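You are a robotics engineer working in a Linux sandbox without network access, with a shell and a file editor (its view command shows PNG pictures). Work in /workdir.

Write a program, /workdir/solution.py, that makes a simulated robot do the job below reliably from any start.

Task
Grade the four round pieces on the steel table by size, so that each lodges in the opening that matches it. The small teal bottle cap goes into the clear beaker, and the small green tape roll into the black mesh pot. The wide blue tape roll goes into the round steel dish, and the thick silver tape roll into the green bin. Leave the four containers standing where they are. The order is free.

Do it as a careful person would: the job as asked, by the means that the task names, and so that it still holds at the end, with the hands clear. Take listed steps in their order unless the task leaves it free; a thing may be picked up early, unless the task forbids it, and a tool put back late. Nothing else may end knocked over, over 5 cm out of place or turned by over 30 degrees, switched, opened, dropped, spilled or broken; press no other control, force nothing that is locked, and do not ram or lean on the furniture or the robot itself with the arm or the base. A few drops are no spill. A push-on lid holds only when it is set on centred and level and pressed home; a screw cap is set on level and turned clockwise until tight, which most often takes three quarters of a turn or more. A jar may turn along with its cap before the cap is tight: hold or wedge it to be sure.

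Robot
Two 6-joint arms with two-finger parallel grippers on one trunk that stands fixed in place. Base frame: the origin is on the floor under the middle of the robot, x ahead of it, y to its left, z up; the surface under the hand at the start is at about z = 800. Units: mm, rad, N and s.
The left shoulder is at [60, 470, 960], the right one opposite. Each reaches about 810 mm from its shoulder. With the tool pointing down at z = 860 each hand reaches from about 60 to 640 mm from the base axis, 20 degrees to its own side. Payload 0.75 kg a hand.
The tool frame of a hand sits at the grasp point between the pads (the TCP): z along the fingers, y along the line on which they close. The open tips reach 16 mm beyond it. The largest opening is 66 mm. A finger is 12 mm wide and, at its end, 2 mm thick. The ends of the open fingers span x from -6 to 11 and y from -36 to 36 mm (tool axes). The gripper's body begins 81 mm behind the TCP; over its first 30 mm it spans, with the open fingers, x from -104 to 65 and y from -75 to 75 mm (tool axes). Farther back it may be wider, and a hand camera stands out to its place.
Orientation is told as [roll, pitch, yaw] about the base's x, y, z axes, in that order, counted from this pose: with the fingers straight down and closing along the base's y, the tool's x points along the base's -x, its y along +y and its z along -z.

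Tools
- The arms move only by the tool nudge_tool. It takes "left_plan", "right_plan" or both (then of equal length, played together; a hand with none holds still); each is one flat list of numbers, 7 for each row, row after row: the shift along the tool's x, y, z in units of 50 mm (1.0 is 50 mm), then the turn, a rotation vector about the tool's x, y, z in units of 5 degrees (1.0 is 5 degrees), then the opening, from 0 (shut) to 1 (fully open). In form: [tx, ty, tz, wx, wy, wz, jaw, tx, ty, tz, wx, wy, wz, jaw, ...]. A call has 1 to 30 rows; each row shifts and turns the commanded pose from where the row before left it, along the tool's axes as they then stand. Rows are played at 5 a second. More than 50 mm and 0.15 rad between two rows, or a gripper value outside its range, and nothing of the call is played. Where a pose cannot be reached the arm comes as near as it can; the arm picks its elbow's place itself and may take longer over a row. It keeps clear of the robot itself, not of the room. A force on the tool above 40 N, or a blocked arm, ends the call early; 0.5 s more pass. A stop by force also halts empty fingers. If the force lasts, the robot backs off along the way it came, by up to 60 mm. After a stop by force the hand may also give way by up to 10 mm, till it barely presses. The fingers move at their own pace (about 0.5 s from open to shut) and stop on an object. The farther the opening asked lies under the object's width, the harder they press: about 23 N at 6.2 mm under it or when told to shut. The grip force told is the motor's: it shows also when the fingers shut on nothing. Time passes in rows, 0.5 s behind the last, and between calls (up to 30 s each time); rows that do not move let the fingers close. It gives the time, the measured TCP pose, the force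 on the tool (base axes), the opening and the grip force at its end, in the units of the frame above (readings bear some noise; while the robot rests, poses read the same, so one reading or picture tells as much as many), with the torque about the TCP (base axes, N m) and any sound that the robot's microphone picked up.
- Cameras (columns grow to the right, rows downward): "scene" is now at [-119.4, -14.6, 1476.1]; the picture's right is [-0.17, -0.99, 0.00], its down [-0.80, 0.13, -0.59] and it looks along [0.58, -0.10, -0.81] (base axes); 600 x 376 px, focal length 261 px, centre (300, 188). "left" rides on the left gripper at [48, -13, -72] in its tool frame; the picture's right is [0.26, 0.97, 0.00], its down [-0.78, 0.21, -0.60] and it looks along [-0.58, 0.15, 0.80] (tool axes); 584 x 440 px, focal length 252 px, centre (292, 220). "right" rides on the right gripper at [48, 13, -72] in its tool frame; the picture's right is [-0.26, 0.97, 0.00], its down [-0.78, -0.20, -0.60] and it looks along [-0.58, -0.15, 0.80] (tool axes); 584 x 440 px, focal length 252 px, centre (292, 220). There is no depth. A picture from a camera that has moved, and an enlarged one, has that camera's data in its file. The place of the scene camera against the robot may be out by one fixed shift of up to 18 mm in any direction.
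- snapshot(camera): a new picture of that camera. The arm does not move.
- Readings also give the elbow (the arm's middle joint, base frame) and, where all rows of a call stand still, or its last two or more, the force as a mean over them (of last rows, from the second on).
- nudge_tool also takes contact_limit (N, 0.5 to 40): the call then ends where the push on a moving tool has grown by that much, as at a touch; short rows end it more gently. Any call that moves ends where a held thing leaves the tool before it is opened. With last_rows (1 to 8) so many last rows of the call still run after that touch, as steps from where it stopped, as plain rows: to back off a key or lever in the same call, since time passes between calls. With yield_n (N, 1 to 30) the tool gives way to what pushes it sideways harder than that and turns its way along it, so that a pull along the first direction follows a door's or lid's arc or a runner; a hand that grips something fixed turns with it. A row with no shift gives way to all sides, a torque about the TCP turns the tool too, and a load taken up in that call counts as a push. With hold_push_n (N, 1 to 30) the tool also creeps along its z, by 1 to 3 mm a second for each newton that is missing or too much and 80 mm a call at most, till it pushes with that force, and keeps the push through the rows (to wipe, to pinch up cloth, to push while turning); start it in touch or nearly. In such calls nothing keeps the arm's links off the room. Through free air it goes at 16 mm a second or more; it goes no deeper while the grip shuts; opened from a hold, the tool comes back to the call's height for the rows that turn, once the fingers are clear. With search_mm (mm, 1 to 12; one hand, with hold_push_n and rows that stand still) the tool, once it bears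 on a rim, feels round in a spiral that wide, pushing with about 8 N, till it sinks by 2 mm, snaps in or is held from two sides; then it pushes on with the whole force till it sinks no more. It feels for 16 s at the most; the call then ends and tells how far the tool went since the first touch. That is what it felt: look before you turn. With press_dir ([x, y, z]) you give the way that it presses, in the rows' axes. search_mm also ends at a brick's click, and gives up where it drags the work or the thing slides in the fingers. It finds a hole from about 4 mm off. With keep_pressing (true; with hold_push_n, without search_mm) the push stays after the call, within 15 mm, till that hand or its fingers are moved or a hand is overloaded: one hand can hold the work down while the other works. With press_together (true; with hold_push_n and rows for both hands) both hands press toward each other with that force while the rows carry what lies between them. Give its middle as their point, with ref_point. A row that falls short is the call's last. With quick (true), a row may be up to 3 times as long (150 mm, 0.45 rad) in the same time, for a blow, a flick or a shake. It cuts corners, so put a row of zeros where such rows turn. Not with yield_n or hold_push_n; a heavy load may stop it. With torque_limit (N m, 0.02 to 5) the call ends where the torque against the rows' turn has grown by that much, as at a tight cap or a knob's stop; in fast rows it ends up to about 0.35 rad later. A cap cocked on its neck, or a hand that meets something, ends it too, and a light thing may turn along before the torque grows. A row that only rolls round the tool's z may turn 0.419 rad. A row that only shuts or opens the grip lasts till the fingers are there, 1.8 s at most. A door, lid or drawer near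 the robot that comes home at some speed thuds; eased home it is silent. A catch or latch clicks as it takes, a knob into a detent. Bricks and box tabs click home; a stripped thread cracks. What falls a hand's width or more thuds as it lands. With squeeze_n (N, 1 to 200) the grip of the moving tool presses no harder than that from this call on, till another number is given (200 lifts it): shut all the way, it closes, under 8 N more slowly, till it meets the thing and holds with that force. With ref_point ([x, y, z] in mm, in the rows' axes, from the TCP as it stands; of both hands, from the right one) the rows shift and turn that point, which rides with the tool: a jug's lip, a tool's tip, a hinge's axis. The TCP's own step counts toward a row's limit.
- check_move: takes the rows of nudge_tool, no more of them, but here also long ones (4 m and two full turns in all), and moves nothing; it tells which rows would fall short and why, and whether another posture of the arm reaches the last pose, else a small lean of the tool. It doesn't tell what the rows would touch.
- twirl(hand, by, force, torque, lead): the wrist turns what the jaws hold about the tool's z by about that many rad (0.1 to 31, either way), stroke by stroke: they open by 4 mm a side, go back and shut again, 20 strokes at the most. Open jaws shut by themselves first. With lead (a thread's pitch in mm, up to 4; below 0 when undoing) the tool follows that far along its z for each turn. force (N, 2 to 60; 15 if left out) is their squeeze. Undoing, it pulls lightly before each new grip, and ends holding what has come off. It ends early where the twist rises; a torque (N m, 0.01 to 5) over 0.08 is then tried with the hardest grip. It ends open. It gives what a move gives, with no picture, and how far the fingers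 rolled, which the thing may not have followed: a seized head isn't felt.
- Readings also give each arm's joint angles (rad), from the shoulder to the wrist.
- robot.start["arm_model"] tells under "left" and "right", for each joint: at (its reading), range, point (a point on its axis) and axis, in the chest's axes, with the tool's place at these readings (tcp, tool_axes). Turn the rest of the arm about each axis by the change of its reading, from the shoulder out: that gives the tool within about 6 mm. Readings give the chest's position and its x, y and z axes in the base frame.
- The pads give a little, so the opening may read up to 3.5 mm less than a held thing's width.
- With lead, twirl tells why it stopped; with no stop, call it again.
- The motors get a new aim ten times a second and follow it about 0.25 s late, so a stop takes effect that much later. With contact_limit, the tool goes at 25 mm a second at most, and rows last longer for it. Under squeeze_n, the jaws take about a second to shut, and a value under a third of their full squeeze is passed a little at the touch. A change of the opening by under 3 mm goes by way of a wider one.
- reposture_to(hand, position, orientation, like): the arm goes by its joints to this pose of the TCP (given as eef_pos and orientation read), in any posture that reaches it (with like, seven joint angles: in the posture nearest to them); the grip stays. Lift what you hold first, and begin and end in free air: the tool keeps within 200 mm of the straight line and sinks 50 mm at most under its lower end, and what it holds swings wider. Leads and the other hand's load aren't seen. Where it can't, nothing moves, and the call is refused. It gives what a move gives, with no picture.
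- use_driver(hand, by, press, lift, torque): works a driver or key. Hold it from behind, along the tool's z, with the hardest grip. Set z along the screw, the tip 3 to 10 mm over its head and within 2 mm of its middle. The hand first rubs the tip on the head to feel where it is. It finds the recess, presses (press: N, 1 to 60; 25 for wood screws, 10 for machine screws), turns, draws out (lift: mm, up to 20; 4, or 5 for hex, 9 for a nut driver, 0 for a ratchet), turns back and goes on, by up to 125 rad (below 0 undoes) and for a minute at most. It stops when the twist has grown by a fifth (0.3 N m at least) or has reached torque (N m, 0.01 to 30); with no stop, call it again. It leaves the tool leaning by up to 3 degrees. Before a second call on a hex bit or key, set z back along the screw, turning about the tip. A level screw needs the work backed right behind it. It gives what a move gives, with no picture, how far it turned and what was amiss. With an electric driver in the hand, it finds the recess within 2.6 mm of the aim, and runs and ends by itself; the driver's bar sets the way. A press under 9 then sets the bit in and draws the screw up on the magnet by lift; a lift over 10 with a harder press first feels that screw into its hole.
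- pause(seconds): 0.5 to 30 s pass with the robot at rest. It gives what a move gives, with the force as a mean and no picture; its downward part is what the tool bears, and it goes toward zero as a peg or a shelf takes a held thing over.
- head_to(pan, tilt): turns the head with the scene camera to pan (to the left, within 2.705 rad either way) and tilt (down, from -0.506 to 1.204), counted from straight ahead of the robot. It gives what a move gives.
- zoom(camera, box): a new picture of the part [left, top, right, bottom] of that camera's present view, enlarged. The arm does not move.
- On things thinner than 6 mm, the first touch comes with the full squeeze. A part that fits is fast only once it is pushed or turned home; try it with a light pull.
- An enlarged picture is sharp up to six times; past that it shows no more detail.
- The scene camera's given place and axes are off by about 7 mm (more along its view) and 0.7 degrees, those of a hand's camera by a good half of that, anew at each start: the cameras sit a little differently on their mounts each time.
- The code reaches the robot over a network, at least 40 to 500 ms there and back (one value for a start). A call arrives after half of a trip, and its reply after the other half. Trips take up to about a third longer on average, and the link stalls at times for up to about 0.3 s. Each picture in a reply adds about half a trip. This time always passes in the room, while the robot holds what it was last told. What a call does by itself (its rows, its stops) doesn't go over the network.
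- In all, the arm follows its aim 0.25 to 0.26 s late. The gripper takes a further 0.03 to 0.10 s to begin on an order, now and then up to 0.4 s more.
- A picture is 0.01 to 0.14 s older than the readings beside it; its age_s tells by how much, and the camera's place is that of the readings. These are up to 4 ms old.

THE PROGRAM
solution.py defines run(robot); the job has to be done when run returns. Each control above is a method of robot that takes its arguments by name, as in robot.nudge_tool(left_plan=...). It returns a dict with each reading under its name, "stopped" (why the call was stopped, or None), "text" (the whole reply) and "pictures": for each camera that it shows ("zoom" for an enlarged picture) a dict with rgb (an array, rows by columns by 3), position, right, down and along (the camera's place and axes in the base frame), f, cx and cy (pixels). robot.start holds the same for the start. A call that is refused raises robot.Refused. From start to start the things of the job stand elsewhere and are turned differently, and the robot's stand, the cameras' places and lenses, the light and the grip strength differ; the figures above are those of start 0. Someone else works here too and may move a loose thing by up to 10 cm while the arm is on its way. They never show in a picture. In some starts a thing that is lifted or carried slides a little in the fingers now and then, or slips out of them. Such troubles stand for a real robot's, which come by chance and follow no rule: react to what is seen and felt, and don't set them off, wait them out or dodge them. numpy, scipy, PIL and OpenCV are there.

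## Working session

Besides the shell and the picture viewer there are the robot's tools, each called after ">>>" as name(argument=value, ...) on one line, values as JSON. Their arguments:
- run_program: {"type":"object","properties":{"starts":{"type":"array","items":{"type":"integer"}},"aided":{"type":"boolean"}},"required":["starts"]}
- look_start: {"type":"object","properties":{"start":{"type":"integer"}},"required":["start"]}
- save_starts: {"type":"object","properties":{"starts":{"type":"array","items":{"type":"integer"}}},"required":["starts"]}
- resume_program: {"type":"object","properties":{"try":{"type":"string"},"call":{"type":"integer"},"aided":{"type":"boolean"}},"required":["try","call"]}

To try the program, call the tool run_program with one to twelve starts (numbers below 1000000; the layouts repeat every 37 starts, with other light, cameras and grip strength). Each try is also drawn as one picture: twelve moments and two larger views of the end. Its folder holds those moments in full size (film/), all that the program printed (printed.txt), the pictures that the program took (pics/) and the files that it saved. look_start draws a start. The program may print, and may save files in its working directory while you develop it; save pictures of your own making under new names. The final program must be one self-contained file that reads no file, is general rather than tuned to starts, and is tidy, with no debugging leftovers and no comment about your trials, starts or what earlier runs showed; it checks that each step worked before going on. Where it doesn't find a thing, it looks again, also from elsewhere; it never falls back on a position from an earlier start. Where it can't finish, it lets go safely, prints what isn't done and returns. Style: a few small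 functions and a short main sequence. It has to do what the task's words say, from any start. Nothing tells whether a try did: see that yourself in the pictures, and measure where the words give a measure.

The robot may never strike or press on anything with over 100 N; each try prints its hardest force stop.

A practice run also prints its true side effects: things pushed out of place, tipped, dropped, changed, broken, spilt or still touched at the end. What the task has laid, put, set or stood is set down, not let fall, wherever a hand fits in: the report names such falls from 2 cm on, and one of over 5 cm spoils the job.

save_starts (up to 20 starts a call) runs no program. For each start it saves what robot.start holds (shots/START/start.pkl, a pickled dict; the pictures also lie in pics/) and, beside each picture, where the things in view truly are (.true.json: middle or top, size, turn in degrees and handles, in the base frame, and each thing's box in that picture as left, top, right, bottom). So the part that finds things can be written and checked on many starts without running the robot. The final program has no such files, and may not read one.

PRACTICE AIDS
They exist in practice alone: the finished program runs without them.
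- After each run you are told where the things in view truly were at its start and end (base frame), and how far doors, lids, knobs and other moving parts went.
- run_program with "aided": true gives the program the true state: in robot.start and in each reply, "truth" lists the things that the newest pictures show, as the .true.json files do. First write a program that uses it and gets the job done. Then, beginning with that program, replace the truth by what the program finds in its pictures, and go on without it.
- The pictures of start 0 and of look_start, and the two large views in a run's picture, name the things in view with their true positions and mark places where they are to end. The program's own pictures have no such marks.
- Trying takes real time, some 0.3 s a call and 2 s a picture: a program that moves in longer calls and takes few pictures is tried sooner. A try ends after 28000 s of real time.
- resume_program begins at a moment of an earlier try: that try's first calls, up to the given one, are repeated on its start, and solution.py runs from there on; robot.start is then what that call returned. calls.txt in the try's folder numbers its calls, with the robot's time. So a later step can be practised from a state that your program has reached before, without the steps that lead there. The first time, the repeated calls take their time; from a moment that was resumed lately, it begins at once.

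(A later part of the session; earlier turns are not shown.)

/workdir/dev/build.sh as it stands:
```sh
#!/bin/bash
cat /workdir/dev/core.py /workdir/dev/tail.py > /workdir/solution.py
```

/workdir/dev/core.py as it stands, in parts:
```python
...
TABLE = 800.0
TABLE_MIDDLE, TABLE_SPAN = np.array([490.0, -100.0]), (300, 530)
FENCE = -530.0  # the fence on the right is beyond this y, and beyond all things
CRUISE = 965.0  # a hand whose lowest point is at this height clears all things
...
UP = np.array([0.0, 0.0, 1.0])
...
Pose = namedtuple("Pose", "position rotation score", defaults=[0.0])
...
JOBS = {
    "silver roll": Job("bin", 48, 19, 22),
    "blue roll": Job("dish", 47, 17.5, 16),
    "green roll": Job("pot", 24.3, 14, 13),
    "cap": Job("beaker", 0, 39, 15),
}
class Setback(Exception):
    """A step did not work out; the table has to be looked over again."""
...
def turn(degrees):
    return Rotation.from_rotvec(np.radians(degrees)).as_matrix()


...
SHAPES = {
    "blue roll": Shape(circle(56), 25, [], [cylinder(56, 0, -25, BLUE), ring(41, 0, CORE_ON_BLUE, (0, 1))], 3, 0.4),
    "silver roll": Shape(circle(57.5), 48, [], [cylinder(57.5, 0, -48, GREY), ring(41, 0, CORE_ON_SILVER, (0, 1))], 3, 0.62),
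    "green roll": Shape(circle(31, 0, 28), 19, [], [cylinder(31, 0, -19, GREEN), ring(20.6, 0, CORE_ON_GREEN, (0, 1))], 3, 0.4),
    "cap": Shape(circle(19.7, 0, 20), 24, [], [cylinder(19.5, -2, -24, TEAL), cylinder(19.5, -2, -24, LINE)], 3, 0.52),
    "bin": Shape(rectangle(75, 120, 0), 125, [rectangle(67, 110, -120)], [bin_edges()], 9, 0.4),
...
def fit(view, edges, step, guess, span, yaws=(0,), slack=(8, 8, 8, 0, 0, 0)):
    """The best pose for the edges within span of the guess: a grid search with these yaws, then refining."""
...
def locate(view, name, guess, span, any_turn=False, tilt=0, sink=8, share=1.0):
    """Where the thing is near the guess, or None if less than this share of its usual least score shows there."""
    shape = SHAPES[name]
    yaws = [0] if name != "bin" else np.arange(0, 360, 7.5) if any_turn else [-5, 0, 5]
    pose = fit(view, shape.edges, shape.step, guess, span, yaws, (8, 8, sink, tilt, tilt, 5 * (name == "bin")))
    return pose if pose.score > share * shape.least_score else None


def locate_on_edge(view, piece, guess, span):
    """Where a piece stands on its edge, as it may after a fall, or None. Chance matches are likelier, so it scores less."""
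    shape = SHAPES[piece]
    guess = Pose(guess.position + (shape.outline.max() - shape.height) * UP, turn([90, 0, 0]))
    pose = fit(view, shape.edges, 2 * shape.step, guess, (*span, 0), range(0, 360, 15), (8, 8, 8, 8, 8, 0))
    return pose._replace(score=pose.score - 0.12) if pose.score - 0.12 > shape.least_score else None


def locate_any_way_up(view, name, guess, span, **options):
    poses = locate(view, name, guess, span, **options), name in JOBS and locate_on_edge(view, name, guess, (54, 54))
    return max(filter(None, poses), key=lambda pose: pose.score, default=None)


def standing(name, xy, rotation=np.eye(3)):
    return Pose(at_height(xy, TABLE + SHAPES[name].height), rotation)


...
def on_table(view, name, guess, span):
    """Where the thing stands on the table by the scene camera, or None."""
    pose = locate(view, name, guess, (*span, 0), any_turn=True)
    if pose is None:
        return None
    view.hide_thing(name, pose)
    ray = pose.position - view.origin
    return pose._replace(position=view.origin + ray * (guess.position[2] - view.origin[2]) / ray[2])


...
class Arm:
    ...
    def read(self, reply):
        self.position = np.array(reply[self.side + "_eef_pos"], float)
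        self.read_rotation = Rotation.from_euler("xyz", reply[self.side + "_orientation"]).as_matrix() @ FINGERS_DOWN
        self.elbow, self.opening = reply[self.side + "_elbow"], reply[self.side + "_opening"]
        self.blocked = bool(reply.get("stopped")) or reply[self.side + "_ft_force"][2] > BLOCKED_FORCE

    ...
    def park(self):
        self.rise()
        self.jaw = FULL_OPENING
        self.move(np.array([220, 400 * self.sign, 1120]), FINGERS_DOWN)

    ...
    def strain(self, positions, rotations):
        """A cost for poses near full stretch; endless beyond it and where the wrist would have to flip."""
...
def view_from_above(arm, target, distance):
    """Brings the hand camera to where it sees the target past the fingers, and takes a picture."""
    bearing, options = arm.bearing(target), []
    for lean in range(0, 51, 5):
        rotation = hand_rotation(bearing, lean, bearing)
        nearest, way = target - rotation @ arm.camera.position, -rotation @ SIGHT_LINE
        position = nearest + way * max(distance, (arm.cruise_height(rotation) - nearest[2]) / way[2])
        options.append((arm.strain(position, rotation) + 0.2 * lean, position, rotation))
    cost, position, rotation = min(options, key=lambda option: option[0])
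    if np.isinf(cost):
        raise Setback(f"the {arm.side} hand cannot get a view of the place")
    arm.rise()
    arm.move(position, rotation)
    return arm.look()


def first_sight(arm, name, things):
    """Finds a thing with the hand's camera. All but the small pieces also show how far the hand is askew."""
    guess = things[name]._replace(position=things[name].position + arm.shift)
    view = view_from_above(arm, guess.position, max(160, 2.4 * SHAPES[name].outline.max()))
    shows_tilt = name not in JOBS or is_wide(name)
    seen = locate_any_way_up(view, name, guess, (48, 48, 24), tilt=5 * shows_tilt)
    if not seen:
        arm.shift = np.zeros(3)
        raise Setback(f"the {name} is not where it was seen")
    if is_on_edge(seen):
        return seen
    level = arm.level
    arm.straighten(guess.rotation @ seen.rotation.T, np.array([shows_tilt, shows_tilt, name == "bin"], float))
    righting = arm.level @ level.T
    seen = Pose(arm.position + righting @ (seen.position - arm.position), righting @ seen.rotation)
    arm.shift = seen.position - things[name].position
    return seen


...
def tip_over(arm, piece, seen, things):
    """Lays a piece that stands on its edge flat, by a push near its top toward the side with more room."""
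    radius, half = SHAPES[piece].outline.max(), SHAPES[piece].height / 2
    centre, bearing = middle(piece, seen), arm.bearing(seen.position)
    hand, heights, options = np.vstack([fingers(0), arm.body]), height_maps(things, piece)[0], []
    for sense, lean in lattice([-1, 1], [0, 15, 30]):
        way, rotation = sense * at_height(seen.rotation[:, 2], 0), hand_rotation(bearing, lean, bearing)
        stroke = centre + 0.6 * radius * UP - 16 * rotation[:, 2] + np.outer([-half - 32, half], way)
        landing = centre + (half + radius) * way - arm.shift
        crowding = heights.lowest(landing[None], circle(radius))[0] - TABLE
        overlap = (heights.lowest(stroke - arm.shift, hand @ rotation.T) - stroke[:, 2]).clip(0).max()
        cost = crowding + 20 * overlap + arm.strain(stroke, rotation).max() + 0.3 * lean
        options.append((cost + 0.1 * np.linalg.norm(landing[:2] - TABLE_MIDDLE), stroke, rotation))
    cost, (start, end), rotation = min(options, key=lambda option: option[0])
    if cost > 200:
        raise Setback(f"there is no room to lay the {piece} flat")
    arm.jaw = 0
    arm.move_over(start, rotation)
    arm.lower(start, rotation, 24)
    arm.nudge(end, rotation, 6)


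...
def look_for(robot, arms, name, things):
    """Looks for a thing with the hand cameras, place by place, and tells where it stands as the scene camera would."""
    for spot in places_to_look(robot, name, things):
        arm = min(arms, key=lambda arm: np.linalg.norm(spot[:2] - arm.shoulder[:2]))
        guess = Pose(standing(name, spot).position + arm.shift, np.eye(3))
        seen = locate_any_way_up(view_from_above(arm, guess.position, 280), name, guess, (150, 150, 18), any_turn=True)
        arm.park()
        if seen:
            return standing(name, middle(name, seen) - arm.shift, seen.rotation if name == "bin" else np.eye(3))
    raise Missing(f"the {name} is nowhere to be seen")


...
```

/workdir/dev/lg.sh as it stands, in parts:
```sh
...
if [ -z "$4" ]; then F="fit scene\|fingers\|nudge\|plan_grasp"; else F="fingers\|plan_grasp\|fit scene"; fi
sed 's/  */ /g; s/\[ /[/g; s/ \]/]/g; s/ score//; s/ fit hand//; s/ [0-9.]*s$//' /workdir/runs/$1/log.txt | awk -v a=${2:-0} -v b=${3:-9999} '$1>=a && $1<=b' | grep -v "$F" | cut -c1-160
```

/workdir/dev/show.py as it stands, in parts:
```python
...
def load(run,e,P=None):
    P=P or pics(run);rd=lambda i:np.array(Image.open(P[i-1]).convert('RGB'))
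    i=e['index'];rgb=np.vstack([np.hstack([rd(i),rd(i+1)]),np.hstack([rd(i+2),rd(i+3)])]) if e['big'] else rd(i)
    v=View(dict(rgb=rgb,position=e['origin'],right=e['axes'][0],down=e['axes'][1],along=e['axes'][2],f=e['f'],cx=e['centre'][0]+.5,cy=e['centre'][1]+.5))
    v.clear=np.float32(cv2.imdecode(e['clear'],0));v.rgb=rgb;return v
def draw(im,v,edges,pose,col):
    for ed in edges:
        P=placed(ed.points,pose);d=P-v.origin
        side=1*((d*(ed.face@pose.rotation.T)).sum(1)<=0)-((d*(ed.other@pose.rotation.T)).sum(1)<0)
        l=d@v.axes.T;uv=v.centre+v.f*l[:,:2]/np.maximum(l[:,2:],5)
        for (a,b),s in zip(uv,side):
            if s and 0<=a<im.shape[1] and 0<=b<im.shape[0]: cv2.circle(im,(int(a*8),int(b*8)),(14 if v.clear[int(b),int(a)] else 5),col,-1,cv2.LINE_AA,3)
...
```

```bash
cd /workdir; f(){ sed 's/  */ /g; s/\[ /[/g; s/ \]/]/g; s/ score//; s/ [0-9.]*s$//; s/moved \[[^]]*\]//; s/ fit//' $1; }; f runs/017_start13/log.txt | grep "silver roll [0-9]" | head -12 | cut -c1-110; f runs/017_start13/log.txt | grep "beaker [0-9]\|SETBACK" | grep -v "^ *[0-9][0-9]\.\|^1[0-9][0-9]\." | head -7 | cut -c1-120; echo; f runs/018_start8/log.txt | grep "silver roll [0-9]\|tip_over\|SETBACK first\|carry" | head -24 | cut -c1-110
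```

```text
 58.6 #9 scene pic4 silver roll 0.31 [578.5 148.2 844.3] moved vs true [288.5 506.2 -85.7]
 69.7 #12 hand pic8 silver roll 0.15 [531. -324.2 857.2]  vs true [241. 33.8 -72.8]
 69.7 #12 hand pic8 silver roll 0.34 [541.2 -332.9 851.9]  vs true [251.2 25.1 -78.1]
 73.4 #17 scene pic9 silver roll 0.87 [271.5 -363. 850.] moved vs true [-18.5 -5. -80.]
 78.6 #19 hand pic13 silver roll 0.18 [293.5 -363. 866.5]  vs true [3.5 -5. -63.5]
 78.6 #19 hand pic13 silver roll 0.68 [271.6 -377.1 857.6]  vs true [-18.4 -19.1 -72.4]
 84.5 #23 hand pic14 silver roll 0.20 [454.6 -392.7 868.9]  vs true [164.6 -34.7 -61.1]
 84.5 #23 hand pic14 silver roll 0.36 [406.9 -488.3 859.6]  vs true [116.9 -130.3 -70.4]
 90.3 #26 hand pic15 silver roll 0.14 [693.3 -378.1 854.9]  vs true [403.3 -20.1 -75.1]
 90.3 #26 hand pic15 silver roll 0.59 [623.1 -455.7 861.2]  vs true [333.1 -97.7 -68.8]
 96.7 #29 hand pic16 silver roll 0.26 [387.7 -84.9 865.6]  vs true [97.7 273.1 -64.4]
 96.7 #29 hand pic16 silver roll 0.27 [379.3 -174.3 858.6]  vs true [89.3 183.7 -71.4]
259.2 #136 scene pic48 beaker 0.79 [526.1 -40. 891.5] moved vs true [5.1 4. -3.5]
271.3 #139 hand pic52 beaker 0.23 [559.1 -50.3 890.3]  vs true [17.1 -68.3 -4.7]
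271.3 #139 SETBACK first_sight the beaker is not where it was seen
276.6 #145 scene pic53 beaker 0.81 [548.8 21.2 891.] moved vs true [6.8 3.2 -4.]
288.3 #148 hand pic57 beaker 0.75 [543.4 22.4 894.1]  vs true [1.4 4.4 -0.9]
315.9 #167 hand pic61 beaker 0.67 [543.3 22.1 893.4]  vs true [1.3 4.1 -1.6]
317.7 #169 hand pic62 beaker 0.64 [543.4 21.8 892.8]  vs true [1.4 3.8 -2.2]

 65.7 #9 scene pic4 silver roll 0.30 [557.2 160.4 849.9] moved vs true [228.2 389.4 -89.1]
 74.6 #11 hand pic8 silver roll 0.10 [495.1 -378.4 826.7]  vs true [166.1 -149.4 -112.3]
 74.6 #11 hand pic8 silver roll 0.49 [482.4 -390.8 855.3]  vs true [153.4 -161.8 -83.7]
 77.9 #16 scene pic9 silver roll 0.80 [290. -245. 852.7] moved vs true [-39. -16. -86.3]
 84.8 #19 hand pic13 silver roll 0.24 [339.7 -238.9 869.6]  vs true [10.7 -9.9 -69.4]
 84.8 #19 hand pic13 silver roll 0.77 [322.7 -253.3 856.9]  vs true [-6.3 -24.3 -82.1]
 95.1 #25 hand pic15 silver roll 0.15 [341.7 -233.4 813.5]  vs true [12.7 -4.4 -125.5]
 95.1 #25 hand pic15 silver roll 0.72 [308.4 -251. 858.1]  vs true [-20.6 -22. -80.9]
 95.1 #25 SETBACK first_sight the silver roll is not where it was seen
 98.1 #30 scene pic16 silver roll 0.30 [555.6 160.2 850.9] moved vs true [226.6 389.2 -88.1]
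107.7 #32 hand pic20 silver roll 0.10 [484.4 -373. 838.3]  vs true [155.4 -144. -100.7]
107.7 #32 hand pic20 silver roll 0.47 [475.7 -386.4 853.3]  vs true [146.7 -157.4 -85.7]
114.5 #36 hand pic21 silver roll 0.17 [335.4 -241.5 833.4]  vs true [6.4 -12.5 -105.6]
114.5 #36 hand pic21 silver roll 0.75 [347.7 -224.3 855.]  vs true [18.7 4.7 -84.]
124.7 #42 hand pic23 silver roll 0.18 [343.8 -231.3 822.6]  vs true [14.8 -2.3 -116.4]
124.7 #42 hand pic23 silver roll 0.81 [308.3 -249. 858.9]  vs true [-20.7 -20. -80.1]
124.7 #42 tip_over silver roll
139.4 #54 scene pic24 silver roll 0.31 [557.1 160.4 850.] moved vs true [702.1 731.4 802.]
148.6 #56 hand pic28 silver roll 0.15 [368.6 -363.4 846.3]  vs true [513.6 207.6 798.3]
148.6 #56 hand pic28 silver roll 0.62 [475.6 -420.9 844.6]  vs true [620.6 150.1 796.6]
155.2 #60 hand pic29 silver roll 0.24 [205.8 -219.7 822.9]  vs true [350.8 351.3 774.9]
155.2 #60 hand pic29 silver roll 0.73 [317. -219.1 848.7]  vs true [462. 351.9 800.7]
158.3 #65 scene pic30 silver roll 0.76 [774.6 -611.7 859.1] moved vs true [919.6 -40.7 811.1]
164.6 #68 hand pic34 silver roll 0.18 [471.9 -323.6 856.2]  vs true [616.9 247.4 808.2]
```

```bash
cd /workdir/dev; python3 - <<'EOF'
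import pickle
from show import *
from PIL import Image
ims=[]
for r,i in (('018_start8',23),('018_start8',29),('017_start13',13),('018_start8',15)):
    run='/workdir/runs/'+r;L=pickle.load(open(run+'/log.pkl','rb'))
    e=[e for e in L if e['index']==i and e['name']=='silver roll'][-1]
    v=load(run,e);im=v.rgb.copy();draw(im,v,SHAPES['silver roll'].edges,Pose(*e['result']),(255,0,0));ims.append(im[:300,80:500])
    print(np.round(e['result'][1][:,2],2))
Image.fromarray(np.vstack([np.hstack(ims[:2]),np.hstack(ims[2:])])).save('/tmp/a.png')
EOF
sed -n '/tip_over/,$p' ../runs/018_start8/log.txt | sed 's/  */ /g; s/\[ /[/g; s/ \]/]/g' | head -9 | cut -c1-140
```

```text
[-0.79 -0.61  0.05]
[ 1.    0.03 -0.09]
[-0.84 -0.54  0.  ]
[-0.79 -0.61  0.04]
124.7 #42 tip_over silver roll
126.7 #43 nudge r 3 [372. -199.5 982.2] [-4.1 -2.6 43.6] F [-8.4 -9.6 -4.] open 0.0 grip 26.0 
128.2 #44 nudge r 4 [368.8 -200. 958.1] [-4. -1.5 43.8] F [0.5 1.7 7.1] open 0.0 grip 25.8 
129.6 #45 nudge r 4 [372.9 -202. 933.3] [-4. -2. 43.1] F [2.3 1.5 6.3] open 0.0 grip 26.1 
131.1 #46 nudge r 4 [370.9 -199.2 910.7] [-4. -2.6 43.5] F [1.5 1.1 6.7] open 0.0 grip 25.8 
132.2 #47 nudge r 2 [371.8 -200.4 905.5] [-4. -2.1 43.3] F [-7. -5.3 -0.3] open 0.0 grip 25.3 
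135.9 #48 nudge r 15 [309.9 -247.2 911.5] [-3.8 -2.5 43.6] F [11.5 9.9 -0.2] open 0.0 grip 25.4 
137.1 #49 nudge r 3 [309.5 -246.4 981.4] [-4. -3.6 43.4] F [1.2 0.5 -8.7] open 0.0 grip 25.7 heard: thud
139.4 #50 nudge r 8 [218.5 -402.5 1118.1] [-1.3 -4. 2.3] F [1.5 1.6 -7.6] open 66.0 grip 0.1 
```

View /tmp/a.png

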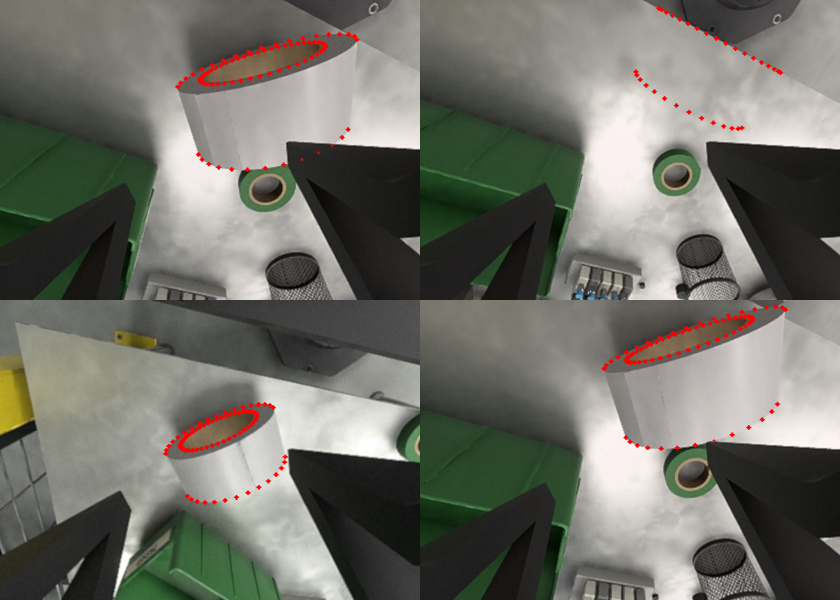

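```bash
cd /workdir/dev; python3 - <<'EOF'
s=open('core.py').read()
def rep(a,b):
    global s
    assert s.count(a)==1,a
    s=s.replace(a,b)
old=s[s.index('def locate_on_edge('):s.index('def standing(name')]
rep(old,'''def locate_on_edge(view, piece, guess, span):
    """Where a piece stands on its edge, as it may after a fall, or None."""
    shape = SHAPES[piece]
    guess = Pose(guess.position + (shape.outline.max() - shape.height) * UP, turn([90, 0, 0]))
    pose = fit(view, shape.edges, 2 * shape.step, guess, (*span, 0), range(0, 360, 15), (8, 8, 8, 8, 8, 0))
    return pose if pose.score > max(shape.least_score, 0.5) + 0.03 else None


def locate_any_way_up(view, name, guess, span, **options):
    flat = locate(view, name, guess, span, **options)
    on_edge = name in JOBS and locate_on_edge(view, name, guess, (54, 54))
    return on_edge if on_edge and (not flat or on_edge.score > flat.score + 0.1) else flat


''')
rep('''TABLE_MIDDLE, TABLE_SPAN = np.array([490.0, -100.0]), (300, 530)
''','''TABLE_MIDDLE = np.array([490.0, -100.0])
TABLE_SPAN, INNER_SPAN = (300, 530), (180, 370)  # from the middle: as far as things may be, and well inside the edges
''')
rep('''        cost = crowding + 20 * overlap + arm.strain(stroke, rotation).max() + 0.3 * lean
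        options.append((cost + 0.1 * np.linalg.norm(landing[:2] - TABLE_MIDDLE), stroke, rotation))
''','''        outside = (abs(landing[:2] - TABLE_MIDDLE) - INNER_SPAN).clip(0).sum()
        options.append((crowding + 20 * overlap + 3 * outside + arm.strain(stroke, rotation).max() + 0.3 * lean, stroke, rotation))
''')
rep('''        seen = locate_any_way_up(view_from_above(arm, guess.position, 280), name, guess, (150, 150, 18), any_turn=True)
        arm.park()
''','''        view = view_from_above(arm, guess.position, 280)
        seen = view and locate_any_way_up(view, name, guess, (150, 150, 18), any_turn=True)
        arm.park()
''')
rep('''    """Brings the hand camera to where it sees the target past the fingers, and takes a picture."""''','''    """A picture from where the hand's camera sees the target past the fingers, or None if that is out of reach."""''')
rep('''        raise Setback(f"the {arm.side} hand cannot get a view of the place")
''','''        return None
''')
rep('''    seen = locate_any_way_up(view, name, guess, (48, 48, 24), tilt=5 * shows_tilt)''','''    seen = view and locate_any_way_up(view, name, guess, (48, 48, 24), tilt=5 * shows_tilt)''')
rep('''raise Setback(f"the {name} is not where it was seen")''','''raise Setback(f"the {arm.side} hand does not find the {name} where it was seen")''')
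open('core.py','w').write(s)
EOF
./build.sh; python3 -c "import core"
```

```text
(no output)
```

>>> resume_program(try="014_start13", call=35, aided=true)

```text
start 13: the program ran to its end; ended at 482 s after 279 calls; force stops 0; side effects: none; picture: runs/019_start13/film.png
truly, at the start (base frame, mm): lid middle [300.0, 3.0, 812.0], turned -90.0 degrees; lab beaker middle [521.0, -44.0, 847.0], turned 6.0 degrees; insulating tape middle [246.0, -108.0, 809.0], turned 83.0 degrees; pen pot middle [392.0, -91.0, 849.0], turned -170.0 degrees; masking tape middle [308.0, 188.0, 812.0], turned -102.0 degrees; steel parts dish middle [603.0, 155.0, 821.0], turned 43.0 degrees; duct tape middle [299.0, -365.0, 824.0], turned -82.0 degrees; green parts bin middle [529.0, -338.0, 862.0], turned -34.0 degrees
truly, at the end (base frame, mm): lab beaker middle [522.0, -45.0, 847.0], turned 6.0 degrees; insulating tape middle [396.0, -93.0, 813.0], turned -22.0 degrees; pen pot middle [394.0, -92.0, 849.0], turned -170.0 degrees; masking tape middle [604.0, 157.0, 826.0], turned -134.0 degrees; steel parts dish middle [603.0, 155.0, 821.0], turned 43.0 degrees; duct tape middle [523.0, -350.0, 828.0], turned -149.0 degrees; green parts bin middle [531.0, -339.0, 862.0], turned -33.0 degrees
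Setback: the blue roll is no longer under the hand.
clock 481 real 808 calls 279
```

>>> run_program(starts=[111,112,113,114,115,116,117,118,119,120,121,122], aided=true)

```text
start 111: the program ran to its end; ended at 241 s after 177 calls; force stops 0; side effects: none; picture: runs/020_start111/film.png
truly, at the start (base frame, mm): lid middle [400.0, -81.0, 812.0], turned -90.0 degrees; lab beaker middle [506.0, -71.0, 847.0], turned 103.0 degrees; insulating tape middle [406.0, -177.0, 809.0], turned 130.0 degrees; pen pot middle [606.0, -190.0, 849.0], turned 35.0 degrees; masking tape middle [395.0, 94.0, 812.0], turned 61.0 degrees; steel parts dish middle [593.0, 181.0, 821.0], turned 38.0 degrees; duct tape middle [416.0, -307.0, 824.0], turned 14.0 degrees; green parts bin middle [655.0, -456.0, 862.0], turned -27.0 degrees
truly, at the end (base frame, mm): lab beaker middle [506.0, -70.0, 847.0], turned 103.0 degrees; insulating tape middle [611.0, -190.0, 813.0], turned 17.0 degrees; pen pot middle [608.0, -190.0, 849.0], turned 35.0 degrees; masking tape middle [591.0, 179.0, 826.0], turned 66.0 degrees; steel parts dish middle [591.0, 180.0, 821.0], turned 38.0 degrees; duct tape middle [653.0, -480.0, 828.0], turned -42.0 degrees; green parts bin middle [655.0, -456.0, 862.0], turned -27.0 degrees
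clock 241 real 504 calls 177

start 112: the program ran to its end; ended at 299 s after 190 calls; force stops 0; side effects: none; picture: runs/020_start112/film.png
truly, at the start (base frame, mm): lid middle [400.0, 10.0, 812.0], turned -90.0 degrees; lab beaker middle [591.0, 22.0, 847.0], turned -61.0 degrees; insulating tape middle [411.0, -223.0, 809.0], turned -121.0 degrees; pen pot middle [507.0, -96.0, 849.0], turned 175.0 degrees; masking tape middle [410.0, 134.0, 812.0], turned -92.0 degrees; steel parts dish middle [635.0, 227.0, 821.0], turned 23.0 degrees; duct tape middle [382.0, -411.0, 824.0], turned -43.0 degrees; green parts bin middle [615.0, -391.0, 862.0], turned 169.0 degrees
truly, at the end (base frame, mm): lid middle [599.0, 12.0, 816.0], turned -77.0 degrees; lab beaker middle [590.0, 20.0, 847.0], turned -60.0 degrees; insulating tape middle [506.0, -100.0, 813.0], turned 166.0 degrees; pen pot middle [507.0, -96.0, 849.0], turned 175.0 degrees; masking tape middle [638.0, 230.0, 826.0], turned -85.0 degrees; steel parts dish middle [635.0, 227.0, 821.0], turned 23.0 degrees; duct tape middle [620.0, -415.0, 828.0], turned -75.0 degrees; green parts bin middle [615.0, -391.0, 862.0], turned 169.0 degrees
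Setback: the silver roll is no longer under the hand.
clock 297 real 593 calls 190

start 113: the program ran to its end; ended at 291 s after 168 calls; force stops 0; side effects: none; picture: runs/020_start113/film.png
truly, at the start (base frame, mm): lid middle [350.0, 39.0, 812.0], turned -90.0 degrees; lab beaker middle [562.0, 58.0, 847.0], turned 171.0 degrees; insulating tape middle [381.0, -165.0, 809.0], turned -63.0 degrees; pen pot middle [514.0, -60.0, 849.0], turned -64.0 degrees; masking tape middle [336.0, 280.0, 812.0], turned 129.0 degrees; steel parts dish middle [542.0, 250.0, 821.0], turned -60.0 degrees; duct tape middle [354.0, -299.0, 824.0], turned -85.0 degrees; green parts bin middle [611.0, -336.0, 862.0], turned -177.0 degrees
truly, at the end (base frame, mm): lid middle [570.0, 52.0, 816.0], turned -63.0 degrees; lab beaker middle [563.0, 60.0, 847.0], turned 170.0 degrees; insulating tape middle [512.0, -58.0, 813.0], turned -148.0 degrees; pen pot middle [514.0, -60.0, 849.0], turned -64.0 degrees; masking tape middle [544.0, 252.0, 826.0], turned 96.0 degrees; steel parts dish middle [542.0, 250.0, 821.0], turned -60.0 degrees; duct tape middle [619.0, -325.0, 828.0], turned -96.0 degrees; green parts bin middle [611.0, -336.0, 862.0], turned -177.0 degrees
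clock 289 real 568 calls 168

start 114: the program ran to its end; ended at 308 s after 188 calls; force stops 0; side effects: none; picture: runs/020_start114/film.png
truly, at the start (base frame, mm): lid middle [350.0, -71.0, 812.0], turned -90.0 degrees; lab beaker middle [456.0, -78.0, 847.0], turned 141.0 degrees; insulating tape middle [370.0, -212.0, 809.0], turned 137.0 degrees; pen pot middle [540.0, -195.0, 849.0], turned 1.0 degrees; masking tape middle [348.0, 115.0, 812.0], turned 63.0 degrees; steel parts dish middle [566.0, 177.0, 821.0], turned -18.0 degrees; duct tape middle [336.0, -518.0, 824.0], turned 1.0 degrees; green parts bin middle [571.0, -346.0, 862.0], turned -102.0 degrees
truly, at the end (base frame, mm): lab beaker middle [455.0, -77.0, 847.0], turned 141.0 degrees; insulating tape middle [538.0, -193.0, 813.0], turned 88.0 degrees; pen pot middle [540.0, -194.0, 849.0], turned 1.0 degrees; masking tape middle [565.0, 177.0, 826.0], turned 88.0 degrees; steel parts dish middle [563.0, 175.0, 821.0], turned -17.0 degrees; duct tape middle [576.0, -345.0, 828.0], turned 88.0 degrees; green parts bin middle [571.0, -346.0, 862.0], turned -102.0 degrees
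Setback: the blue roll slipped out of the fingers.
Setback: the left hand was stopped on its way.
clock 306 real 603 calls 188

start 115: the program ran to its end; ended at 237 s after 169 calls; force stops 0; side effects: none; picture: runs/020_start115/film.png
truly, at the start (base frame, mm): lid middle [300.0, 22.0, 812.0], turned -90.0 degrees; lab beaker middle [419.0, 77.0, 847.0], turned -4.0 degrees; insulating tape middle [319.0, -75.0, 809.0], turned -133.0 degrees; pen pot middle [510.0, -62.0, 849.0], turned 93.0 degrees; masking tape middle [326.0, 309.0, 812.0], turned -71.0 degrees; steel parts dish middle [562.0, 115.0, 821.0], turned -13.0 degrees; duct tape middle [285.0, -336.0, 824.0], turned 70.0 degrees; green parts bin middle [531.0, -388.0, 862.0], turned 76.0 degrees
truly, at the end (base frame, mm): lid middle [425.0, 71.0, 816.0], turned -76.0 degrees; lab beaker middle [419.0, 77.0, 847.0], turned -4.0 degrees; insulating tape middle [514.0, -60.0, 813.0], turned 152.0 degrees; pen pot middle [510.0, -61.0, 849.0], turned 93.0 degrees; masking tape middle [561.0, 114.0, 826.0], turned -120.0 degrees; steel parts dish middle [562.0, 115.0, 821.0], turned -13.0 degrees; duct tape middle [530.0, -392.0, 828.0], turned 115.0 degrees; green parts bin middle [531.0, -388.0, 862.0], turned 76.0 degrees
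clock 236 real 501 calls 169

start 116: the program ran to its end; ended at 336 s after 189 calls; force stops 0; side effects: none; picture: runs/020_start116/film.png
truly, at the start (base frame, mm): lid middle [350.0, 97.0, 812.0], turned -90.0 degrees; lab beaker middle [480.0, -29.0, 847.0], turned 113.0 degrees; insulating tape middle [347.0, -58.0, 809.0], turned -163.0 degrees; pen pot middle [590.0, 5.0, 849.0], turned 6.0 degrees; masking tape middle [341.0, 253.0, 812.0], turned -168.0 degrees; steel parts dish middle [586.0, 249.0, 821.0], turned -88.0 degrees; duct tape middle [347.0, -259.0, 824.0], turned -43.0 degrees; green parts bin middle [521.0, -254.0, 862.0], turned -1.0 degrees
truly, at the end (base frame, mm): lid middle [485.0, -34.0, 816.0], turned -89.0 degrees; lab beaker middle [481.0, -28.0, 847.0], turned 112.0 degrees; insulating tape middle [589.0, 3.0, 813.0], turned -118.0 degrees; pen pot middle [590.0, 3.0, 849.0], turned 5.0 degrees; masking tape middle [589.0, 252.0, 826.0], turned -152.0 degrees; steel parts dish middle [586.0, 249.0, 821.0], turned -88.0 degrees; duct tape middle [525.0, -290.0, 828.0], turned -95.0 degrees; green parts bin middle [521.0, -254.0, 862.0], turned -1.0 degrees
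Setback: the blue roll is no longer under the hand.
clock 333 real 636 calls 189

start 117: the program ran to its end; ended at 279 s after 179 calls; force stops 0; side effects: none; picture: runs/020_start117/film.png
truly, at the start (base frame, mm): lid middle [350.0, -87.0, 812.0], turned -90.0 degrees; lab beaker middle [597.0, -63.0, 847.0], turned -2.0 degrees; insulating tape middle [350.0, -165.0, 809.0], turned 107.0 degrees; pen pot middle [524.0, -280.0, 849.0], turned 102.0 degrees; masking tape middle [323.0, 48.0, 812.0], turned -173.0 degrees; steel parts dish middle [542.0, 115.0, 821.0], turned -174.0 degrees; duct tape middle [339.0, -333.0, 824.0], turned 51.0 degrees; green parts bin middle [573.0, -498.0, 862.0], turned 99.0 degrees
truly, at the end (base frame, mm): lab beaker middle [595.0, -61.0, 847.0], turned -3.0 degrees; insulating tape middle [525.0, -273.0, 813.0], turned 11.0 degrees; pen pot middle [524.0, -278.0, 849.0], turned 101.0 degrees; masking tape middle [544.0, 117.0, 826.0], turned -159.0 degrees; steel parts dish middle [542.0, 115.0, 821.0], turned -174.0 degrees; duct tape middle [574.0, -492.0, 828.0], turned 107.0 degrees; green parts bin middle [573.0, -498.0, 862.0], turned 99.0 degrees
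clock 278 real 574 calls 179

start 118: the program ran to its end; ended at 390 s after 266 calls; force stops 0; side effects: none; picture: runs/020_start118/film.png
truly, at the start (base frame, mm): lid middle [350.0, 22.0, 812.0], turned -90.0 degrees; lab beaker middle [460.0, 78.0, 847.0], turned 82.0 degrees; insulating tape middle [319.0, -95.0, 809.0], turned 68.0 degrees; pen pot middle [552.0, -65.0, 849.0], turned 174.0 degrees; masking tape middle [389.0, 241.0, 812.0], turned -161.0 degrees; steel parts dish middle [633.0, 187.0, 821.0], turned 84.0 degrees; duct tape middle [330.0, -386.0, 824.0], turned -103.0 degrees; green parts bin middle [629.0, -350.0, 862.0], turned 63.0 degrees
truly, at the end (base frame, mm): lid middle [466.0, 71.0, 816.0], turned -77.0 degrees; lab beaker middle [459.0, 78.0, 847.0], turned 82.0 degrees; insulating tape middle [553.0, -61.0, 813.0], turned -40.0 degrees; pen pot middle [552.0, -63.0, 849.0], turned 173.0 degrees; masking tape middle [635.0, 184.0, 826.0], turned 148.0 degrees; steel parts dish middle [633.0, 186.0, 821.0], turned 83.0 degrees; duct tape middle [631.0, -348.0, 828.0], turned -63.0 degrees; green parts bin middle [629.0, -350.0, 862.0], turned 63.0 degrees
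Setback: the silver roll did not go down into the bin.
Setback: the silver roll is no longer under the hand.
clock 389 real 771 calls 266

start 119: the program ran to its end; ended at 307 s after 173 calls; force stops 0; side effects: none; picture: runs/020_start119/film.png
truly, at the start (base frame, mm): lid middle [350.0, 30.0, 812.0], turned -90.0 degrees; lab beaker middle [467.0, 51.0, 847.0], turned -93.0 degrees; insulating tape middle [345.0, -131.0, 809.0], turned -145.0 degrees; pen pot middle [544.0, -57.0, 849.0], turned 102.0 degrees; masking tape middle [326.0, 196.0, 812.0], turned -137.0 degrees; steel parts dish middle [620.0, 176.0, 821.0], turned 73.0 degrees; duct tape middle [329.0, -248.0, 824.0], turned -1.0 degrees; green parts bin middle [509.0, -405.0, 862.0], turned -179.0 degrees
truly, at the end (base frame, mm): lid middle [473.0, 41.0, 816.0], turned -78.0 degrees; lab beaker middle [466.0, 50.0, 847.0], turned -93.0 degrees; insulating tape middle [546.0, -62.0, 813.0], turned 106.0 degrees; pen pot middle [546.0, -57.0, 849.0], turned 102.0 degrees; masking tape middle [618.0, 176.0, 826.0], turned -162.0 degrees; steel parts dish middle [618.0, 175.0, 821.0], turned 73.0 degrees; duct tape middle [505.0, -408.0, 828.0], turned -52.0 degrees; green parts bin middle [509.0, -405.0, 862.0], turned -179.0 degrees
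clock 304 real 590 calls 173

start 120: the program ran to its end; ended at 354 s after 194 calls; force stops 0; side effects: none; picture: runs/020_start120/film.png
truly, at the start (base frame, mm): lid middle [350.0, 161.0, 812.0], turned -90.0 degrees; lab beaker middle [470.0, 173.0, 847.0], turned -90.0 degrees; insulating tape middle [357.0, -19.0, 809.0], turned -46.0 degrees; pen pot middle [477.0, 75.0, 849.0], turned 2.0 degrees; masking tape middle [335.0, 301.0, 812.0], turned 98.0 degrees; steel parts dish middle [499.0, 312.0, 821.0], turned -85.0 degrees; duct tape middle [324.0, -185.0, 824.0], turned 24.0 degrees; green parts bin middle [516.0, -168.0, 862.0], turned 10.0 degrees
truly, at the end (base frame, mm): lid middle [469.0, 171.0, 816.0], turned -79.0 degrees; lab beaker middle [469.0, 172.0, 847.0], turned -90.0 degrees; insulating tape middle [478.0, 72.0, 813.0], turned 41.0 degrees; pen pot middle [477.0, 75.0, 849.0], turned 2.0 degrees; masking tape middle [498.0, 313.0, 826.0], turned 115.0 degrees; steel parts dish middle [499.0, 312.0, 821.0], turned -85.0 degrees; duct tape middle [533.0, -201.0, 828.0], turned 4.0 degrees; green parts bin middle [517.0, -168.0, 862.0], turned 10.0 degrees
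Setback: the silver roll is no longer under the hand.
clock 351 real 660 calls 194

start 121: the program ran to its end; ended at 288 s after 198 calls; force stops 0; side effects: none; picture: runs/020_start121/film.png
truly, at the start (base frame, mm): lid middle [350.0, -1.0, 812.0], turned -90.0 degrees; lab beaker middle [596.0, 20.0, 847.0], turned -32.0 degrees; insulating tape middle [340.0, -111.0, 809.0], turned 126.0 degrees; pen pot middle [452.0, -31.0, 849.0], turned -106.0 degrees; masking tape middle [422.0, 140.0, 812.0], turned 145.0 degrees; steel parts dish middle [621.0, 255.0, 821.0], turned 5.0 degrees; duct tape middle [373.0, -446.0, 824.0], turned -172.0 degrees; green parts bin middle [624.0, -350.0, 862.0], turned -89.0 degrees
truly, at the end (base frame, mm): lid middle [604.0, 15.0, 816.0], turned -72.0 degrees; lab beaker middle [596.0, 19.0, 847.0], turned -32.0 degrees; insulating tape middle [454.0, -30.0, 813.0], turned 42.0 degrees; pen pot middle [452.0, -31.0, 849.0], turned -106.0 degrees; masking tape middle [618.0, 258.0, 826.0], turned 146.0 degrees; steel parts dish middle [620.0, 254.0, 821.0], turned 5.0 degrees; duct tape middle [624.0, -346.0, 828.0], turned -106.0 degrees; green parts bin middle [624.0, -350.0, 862.0], turned -89.0 degrees
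Setback: the green roll is no longer under the hand.
clock 287 real 584 calls 198

start 122: the program ran to its end; ended at 295 s after 182 calls; force stops 0; side effects: none; picture: runs/020_start122/film.png
truly, at the start (base frame, mm): lid middle [315.0, 70.0, 812.0], turned -90.0 degrees; lab beaker middle [430.0, 149.0, 847.0], turned -104.0 degrees; insulating tape middle [391.0, -17.0, 809.0], turned -99.0 degrees; pen pot middle [522.0, -30.0, 849.0], turned -5.0 degrees; masking tape middle [311.0, 265.0, 812.0], turned -91.0 degrees; steel parts dish middle [582.0, 235.0, 821.0], turned -102.0 degrees; duct tape middle [315.0, -268.0, 824.0], turned 178.0 degrees; green parts bin middle [524.0, -340.0, 862.0], turned 134.0 degrees
truly, at the end (base frame, mm): lid middle [437.0, 145.0, 816.0], turned -55.0 degrees; lab beaker middle [430.0, 149.0, 847.0], turned -104.0 degrees; insulating tape middle [522.0, -25.0, 813.0], turned 169.0 degrees; pen pot middle [522.0, -27.0, 849.0], turned -5.0 degrees; masking tape middle [587.0, 236.0, 826.0], turned -88.0 degrees; steel parts dish middle [582.0, 235.0, 821.0], turned -102.0 degrees; duct tape middle [511.0, -349.0, 828.0], turned 79.0 degrees; green parts bin middle [524.0, -340.0, 862.0], turned 134.0 degrees
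clock 294 real 584 calls 182
```

```bash
cd /workdir; f(){ sed 's/  */ /g; s/\[ /[/g; s/ \]/]/g; s/ score//; s/ [0-9.]*s$//; s/ fit//; s/ grip [0-9.]* *$//' $1; }; f runs/020_start114/log.txt | grep -v "fingers 0\|scene" | grep -B7 -m1 "SETBACK.*stopped" | cut -c1-150;  f runs/020_start114/log.txt | grep -B4 -m1 "SETBACK.*slipped" | cut -c1-150; echo; f runs/020_start118/log.txt | grep -v "fingers 0\|scene\|plan" | grep -B24 -m1 "SETBACK" | cut -c1-170; for c in bin dish pot beaker; do echo -n "$c: "; grep -h "CHECK $c" runs/020_*/log.txt | sed 's/.*ERROR//; s/  */ /g; s/\[ /[/g; s/ \]/]/g' | tr -d '\n'; echo; done
```

```text
111.3 #67 nudge l 3 [310.1 89.7 829.8] [-3.6 -20.5 -50.2] F [-0.6 2.2 6.8] open 17.7
111.3 #67 place
111.3 #67 carry
113.4 #68 nudge l 6 [312.8 87.4 903.5] [-3.6 -21.4 -50.3] F [-0.1 -0.2 -8.6] open 0.0
113.4 #68 SETBACK carry the blue roll slipped out of the fingers

 35.9 #22 place
 35.9 #22 carry
 39.1 #23 nudge r 12 [319.6 -343.3 1001.4] [0.1 -7.3 15.6] F [1.2 2.6 -10.9] open 19.6
 43.6 #24 nudge r 19 [586.1 -324.1 1005.] [2.5 -16.1 39.1] F [-22.8 -4. -9.8] open 19.6
 43.6 #24 home_in bin
 44.7 #25 nudge r 2 [582. -324.5 981.7] [2.2 -16. 39.5] F [26.9 4.7 1.8] open 19.4
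 44.7 #26 hand pic9 silver roll 0.72 [610.5 -362.7 985.3] moved [1. 1.5 0.8] vs true [-4.5 -3.7 -14.7]
 44.7 #26 hand pic9 bin 0.31 [617.5 -353. 905.1] moved [4.5 9.2 1.7] vs true [-11.5 -3. -19.9]
 46.2 #27 nudge r 2 [586.9 -314.9 967.9] [1.6 -16.2 40.2] F [-17.3 -5.4 -3.9] open 19.4
 46.2 #28 hand pic10 silver roll 0.71 [615.6 -352.3 971.3] moved [-0. 0.1 -0.1] vs true [-4.4 -3.3 -14.7]
 46.2 #28 hand pic10 bin 0.26 [618. -354.9 905.2] moved [0.5 -1.9 0.1] vs true [-11. -4.9 -19.8]
 46.2 #28 homed bin goal [587.9 -314.6 839.1] off [2. 0.4 -128.7]
 46.2 #28 CHECK bin grip [0.7 -47.4 -6.1] want [1.5 2.8 -86.3] believed [-0.3 2.6 42.3] ERROR [-8.7 -1.6 -18.3]
 49.4 #33 nudge r 4 [591. -314. 960.9] [1.1 -16.9 39.7] F [3. -0.2 4.4] open 19.4
 50.8 #34 nudge r 4 [588.9 -313.5 949.] [1.3 -16.6 39.9] F [2.8 0.8 4.2] open 19.4
 52.2 #35 nudge r 4 [587.4 -313.7 936.8] [1.4 -16.6 39.8] F [3.7 1.3 4.8] open 19.4
 53.6 #36 nudge r 4 [587.7 -313.3 924.4] [1.7 -16.4 39.8] F [3.4 1.3 5.] open 19.4
 55.0 #37 nudge r 4 [588. -314.6 913.1] [1.6 -16.4 39.8] F [3.3 1.9 3.6] open 19.4
 56.5 #38 nudge r 4 [587.8 -315.3 900.5] [1.4 -16.6 39.5] F [3.8 1.5 4.3] open 19.6
 57.9 #39 nudge r 4 [588.9 -315.5 889.] [1.4 -16.8 39.5] F [3.5 0.4 5.3] open 19.4
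 59.3 #40 nudge r 4 [587.9 -314.4 876.1] [1.6 -16.6 40.] F [3.4 0.7 4.2] open 19.4
 60.7 #41 nudge r 4 [587.9 -314.7 864.6] [1.5 -16.7 40.1] F [3. 0.9 4.2] open 19.2
 62.1 #42 nudge r 4 [590.4 -312.9 859.3] [1.4 -17.3 39.8] F [2. 1.7 8.3] open 19.2
 63.6 #43 nudge r 4 [591.1 -312.6 857.7] [1.3 -17.6 39.6] F [10.1 1.6 19.8] open 19.0
 63.6 #43 SETBACK place the silver roll did not go down into the bin
bin:  [5. 0.9 -0.3] [1.4 -8.2 2.4] [2.2 -0.9 1.7] [5.2 -2.3 -0.3] [-2.1 -1.1 -1.3] [5.5 -2. -1.3] [-1.2 5.6 3.1] [-8.7 -1.6 -18.3] [0.8 -0.2 2.2] [-3.3 -2.7 -6.4] [11.4 2.5 -3.8] [-1.1 2.6 -1.5] [-2.6 0.1 -1.4]
dish:  [-1.1 0.1 1.] [0.1 0. -0.2] [-0.3 1. 1.3] [-1.1 -0.4 1.5] [-0.9 -0.6 1.] [-1. 0.3 1.9] [-1.4 0.6 1.2] [-1.4 0.4 -2.7] [-2.1 -0. 0.5] [-0.1 0.2 1.5] [-3.5 2.6 3.6] [1.9 2.1 -1.9]
pot:  [-0.1 1.2 1.] [-0.3 -0. 2.9] [0.6 0.6 2.5] [-1.1 0.1 1.7] [-0.2 -0.1 2.8] [-1. 0.6 1.8] [-0.8 1.6 2.3] [-2.2 0.2 1.] [-0.7 -0.3 1.7] [-1.7 -0. 2.4] [-0.2 0.7 1.8] [-1.4 0.7 2.6]
beaker:  [0. 2.6 -2.1] [-0.2 -1.4 -0.2] [0.5 0.1 -0.8] [-1.2 1.2 -0.7] [1.8 -0.4 -3.4] [-2.1 3.8 -0.5] [0.2 0.8 0.1] [0.6 1.1 -2.4] [-1.3 0.3 -0.] [-0.7 -1.9 0.7] [1.3 -1. 0.4] [-1.1 -0.9 2.8]
```

```bash
cd /workdir; f(){ sed 's/  */ /g; s/\[ /[/g; s/ \]/]/g; s/ score//; s/ [0-9.]*s$//; s/ fit//; s/ grip [0-9.]* *$//' $1; }; f runs/020_start114/log.txt | grep -A7 -m1 "SETBACK place.*slipped" | cut -c1-190; for r in runs/012_* runs/020_*; do echo -n "${r: -8} "; f $r/log.txt | grep -A1 -m1 "hand pic[0-9]* bin" | tr '\n' ' ' | sed 's/.* bin //; s/\[[^]]*\] moved/moved/; s/ [0-9.]* #[0-9]*//; s/mount.*//'; echo; done; cd dev; python3 show.py 2 020_start118:5 020_start120:5 020_start119:5 020_start121:5
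```

```text
113.4 #68 SETBACK place the blue roll slipped out of the fingers
114.4 #69 nudge l 4 [312.8 87.3 904.] [-3.6 -21.4 -50.3] F [2.3 -5.8 1.2] open 0.0 grip 19.6 stopped in row 1 (left hand): the held thing left the tool; the commanded pose is now the measure
116.1 #70 nudge l 4 [313.3 87.8 970.1] [-3.5 -20.2 -50.5] F [0.9 -0.7 -8.4] open 0.0
117.2 #71 nudge l 2 [313.5 87.6 983.5] [-3.5 -21. -50.5] F [0.1 -0.4 -9.3] open 0.0
120.5 #72 nudge l 12 [215.2 403.3 1117.7] [-3.7 2.5 -0.1] F [1.6 -1. -8.5] open 65.5
121.7 #73 nudge l 2 [217.4 401.2 1120.5] [-3.7 0.7 0.] F [1.9 1.6 -4.9] open 65.5
121.7 #73 survey
121.7 #77 scene pic24 blue roll 0.72 [346.7 108.7 825.8] moved vs true [-2.3 -5.3 0.8]
_start74 0.60 moved [-6.8 -18.7 -3.2] vs true [0.3 2.4 -3.2]  shift [1.1 -29.2 1.] skew [-4.2 -2.2 2.] 
_start76 0.58 moved [19.6 1.3 4.8] vs true [8. 2.3 4.8]  shift [24.4 3.3 7.7] skew [0.9 -1.5 -1.1] 
_start77 0.68 moved [12. 1.3 4.3] vs true [11. -2.6 4.3]  shift [9.3 0.7 3.2] skew [-1.1 0.6 2.8] 
_start90 0.56 moved [22.9 -8.1 4.2] vs true [13.5 -7.5 4.2]  shift [22.8 -0.9 4.7] skew [0.5 -0.3 3.8] 
start111 0.52 moved [5.5 -5.6 -3.5] vs true [-2.2 6.2 -3.5]  shift [12.9 -5.7 0.9] skew [-2.1 -2.5 3.5] 
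start112 0.59 moved [0.3 13.6 3.7] vs true [4.1 -5.1 3.7]  shift [6.4 12.8 6.2] skew [1.5 -1.2 -4.1] 
start113 0.56 moved [-17.2 5.6 5.6] vs true [3.5 0.3 5.6]  shift [-18.6 8.1 5.6] skew [1.3 0.4 -0.8] 
start114 0.68 moved [15.6 0.2 2.1] vs true [10.7 -3.1 2.1]  shift [14.7 -1. 1.6] skew [-1.2 0.2 2.3] 
start115 0.70 moved [37.7 -26.3 -0.4] vs true [-5.4 -4.8 -0.4]  shift [39.6 -26. 0.2] skew [0.3 -0.6 -1.1] 
start116 0.57 moved [8. 9.5 -1.5] vs true [4.2 4.5 -1.5]  shift [16.5 3.8 -0.1] skew [-1.5 -1.4 -2.6] 
start117 0.58 moved [20.7 18. 0.5] vs true [2.2 13.1 0.5]  shift [16.5 29.7 0.6] skew [2.5 1.2 2.] 
start118 0.57 moved [1. -0.1 -13.5] vs true [0.1 -5.3 -13.5]  shift [-15. -7. -21.6] skew [-1.5 4.8 0.6] 
start119 0.66 moved [6.4 -28.9 -3.5] vs true [0.4 -16.1 -3.5]  shift [-4.4 -18.9 -5.3] skew [3.5 2.4 -2.3] 
start120 0.55 moved [3.2 -20.9 -7.6] vs true [5.3 -2.4 -7.6]  shift [12.4 -21.8 -4.6] skew [-0.7 -2.2 -2.6] 
start121 0.62 moved [4.4 -30.9 -0.4] vs true [-7.9 -3.2 -0.4]  shift [-4.4 -29.7 -3.9] skew [1.7 2.4 -1.9] 
start122 0.69 moved [8.7 16.7 0.4] vs true [1.3 6. 0.4]  shift [2. 18.2 -0.8] skew [1. 1.9 -0.7] 
```

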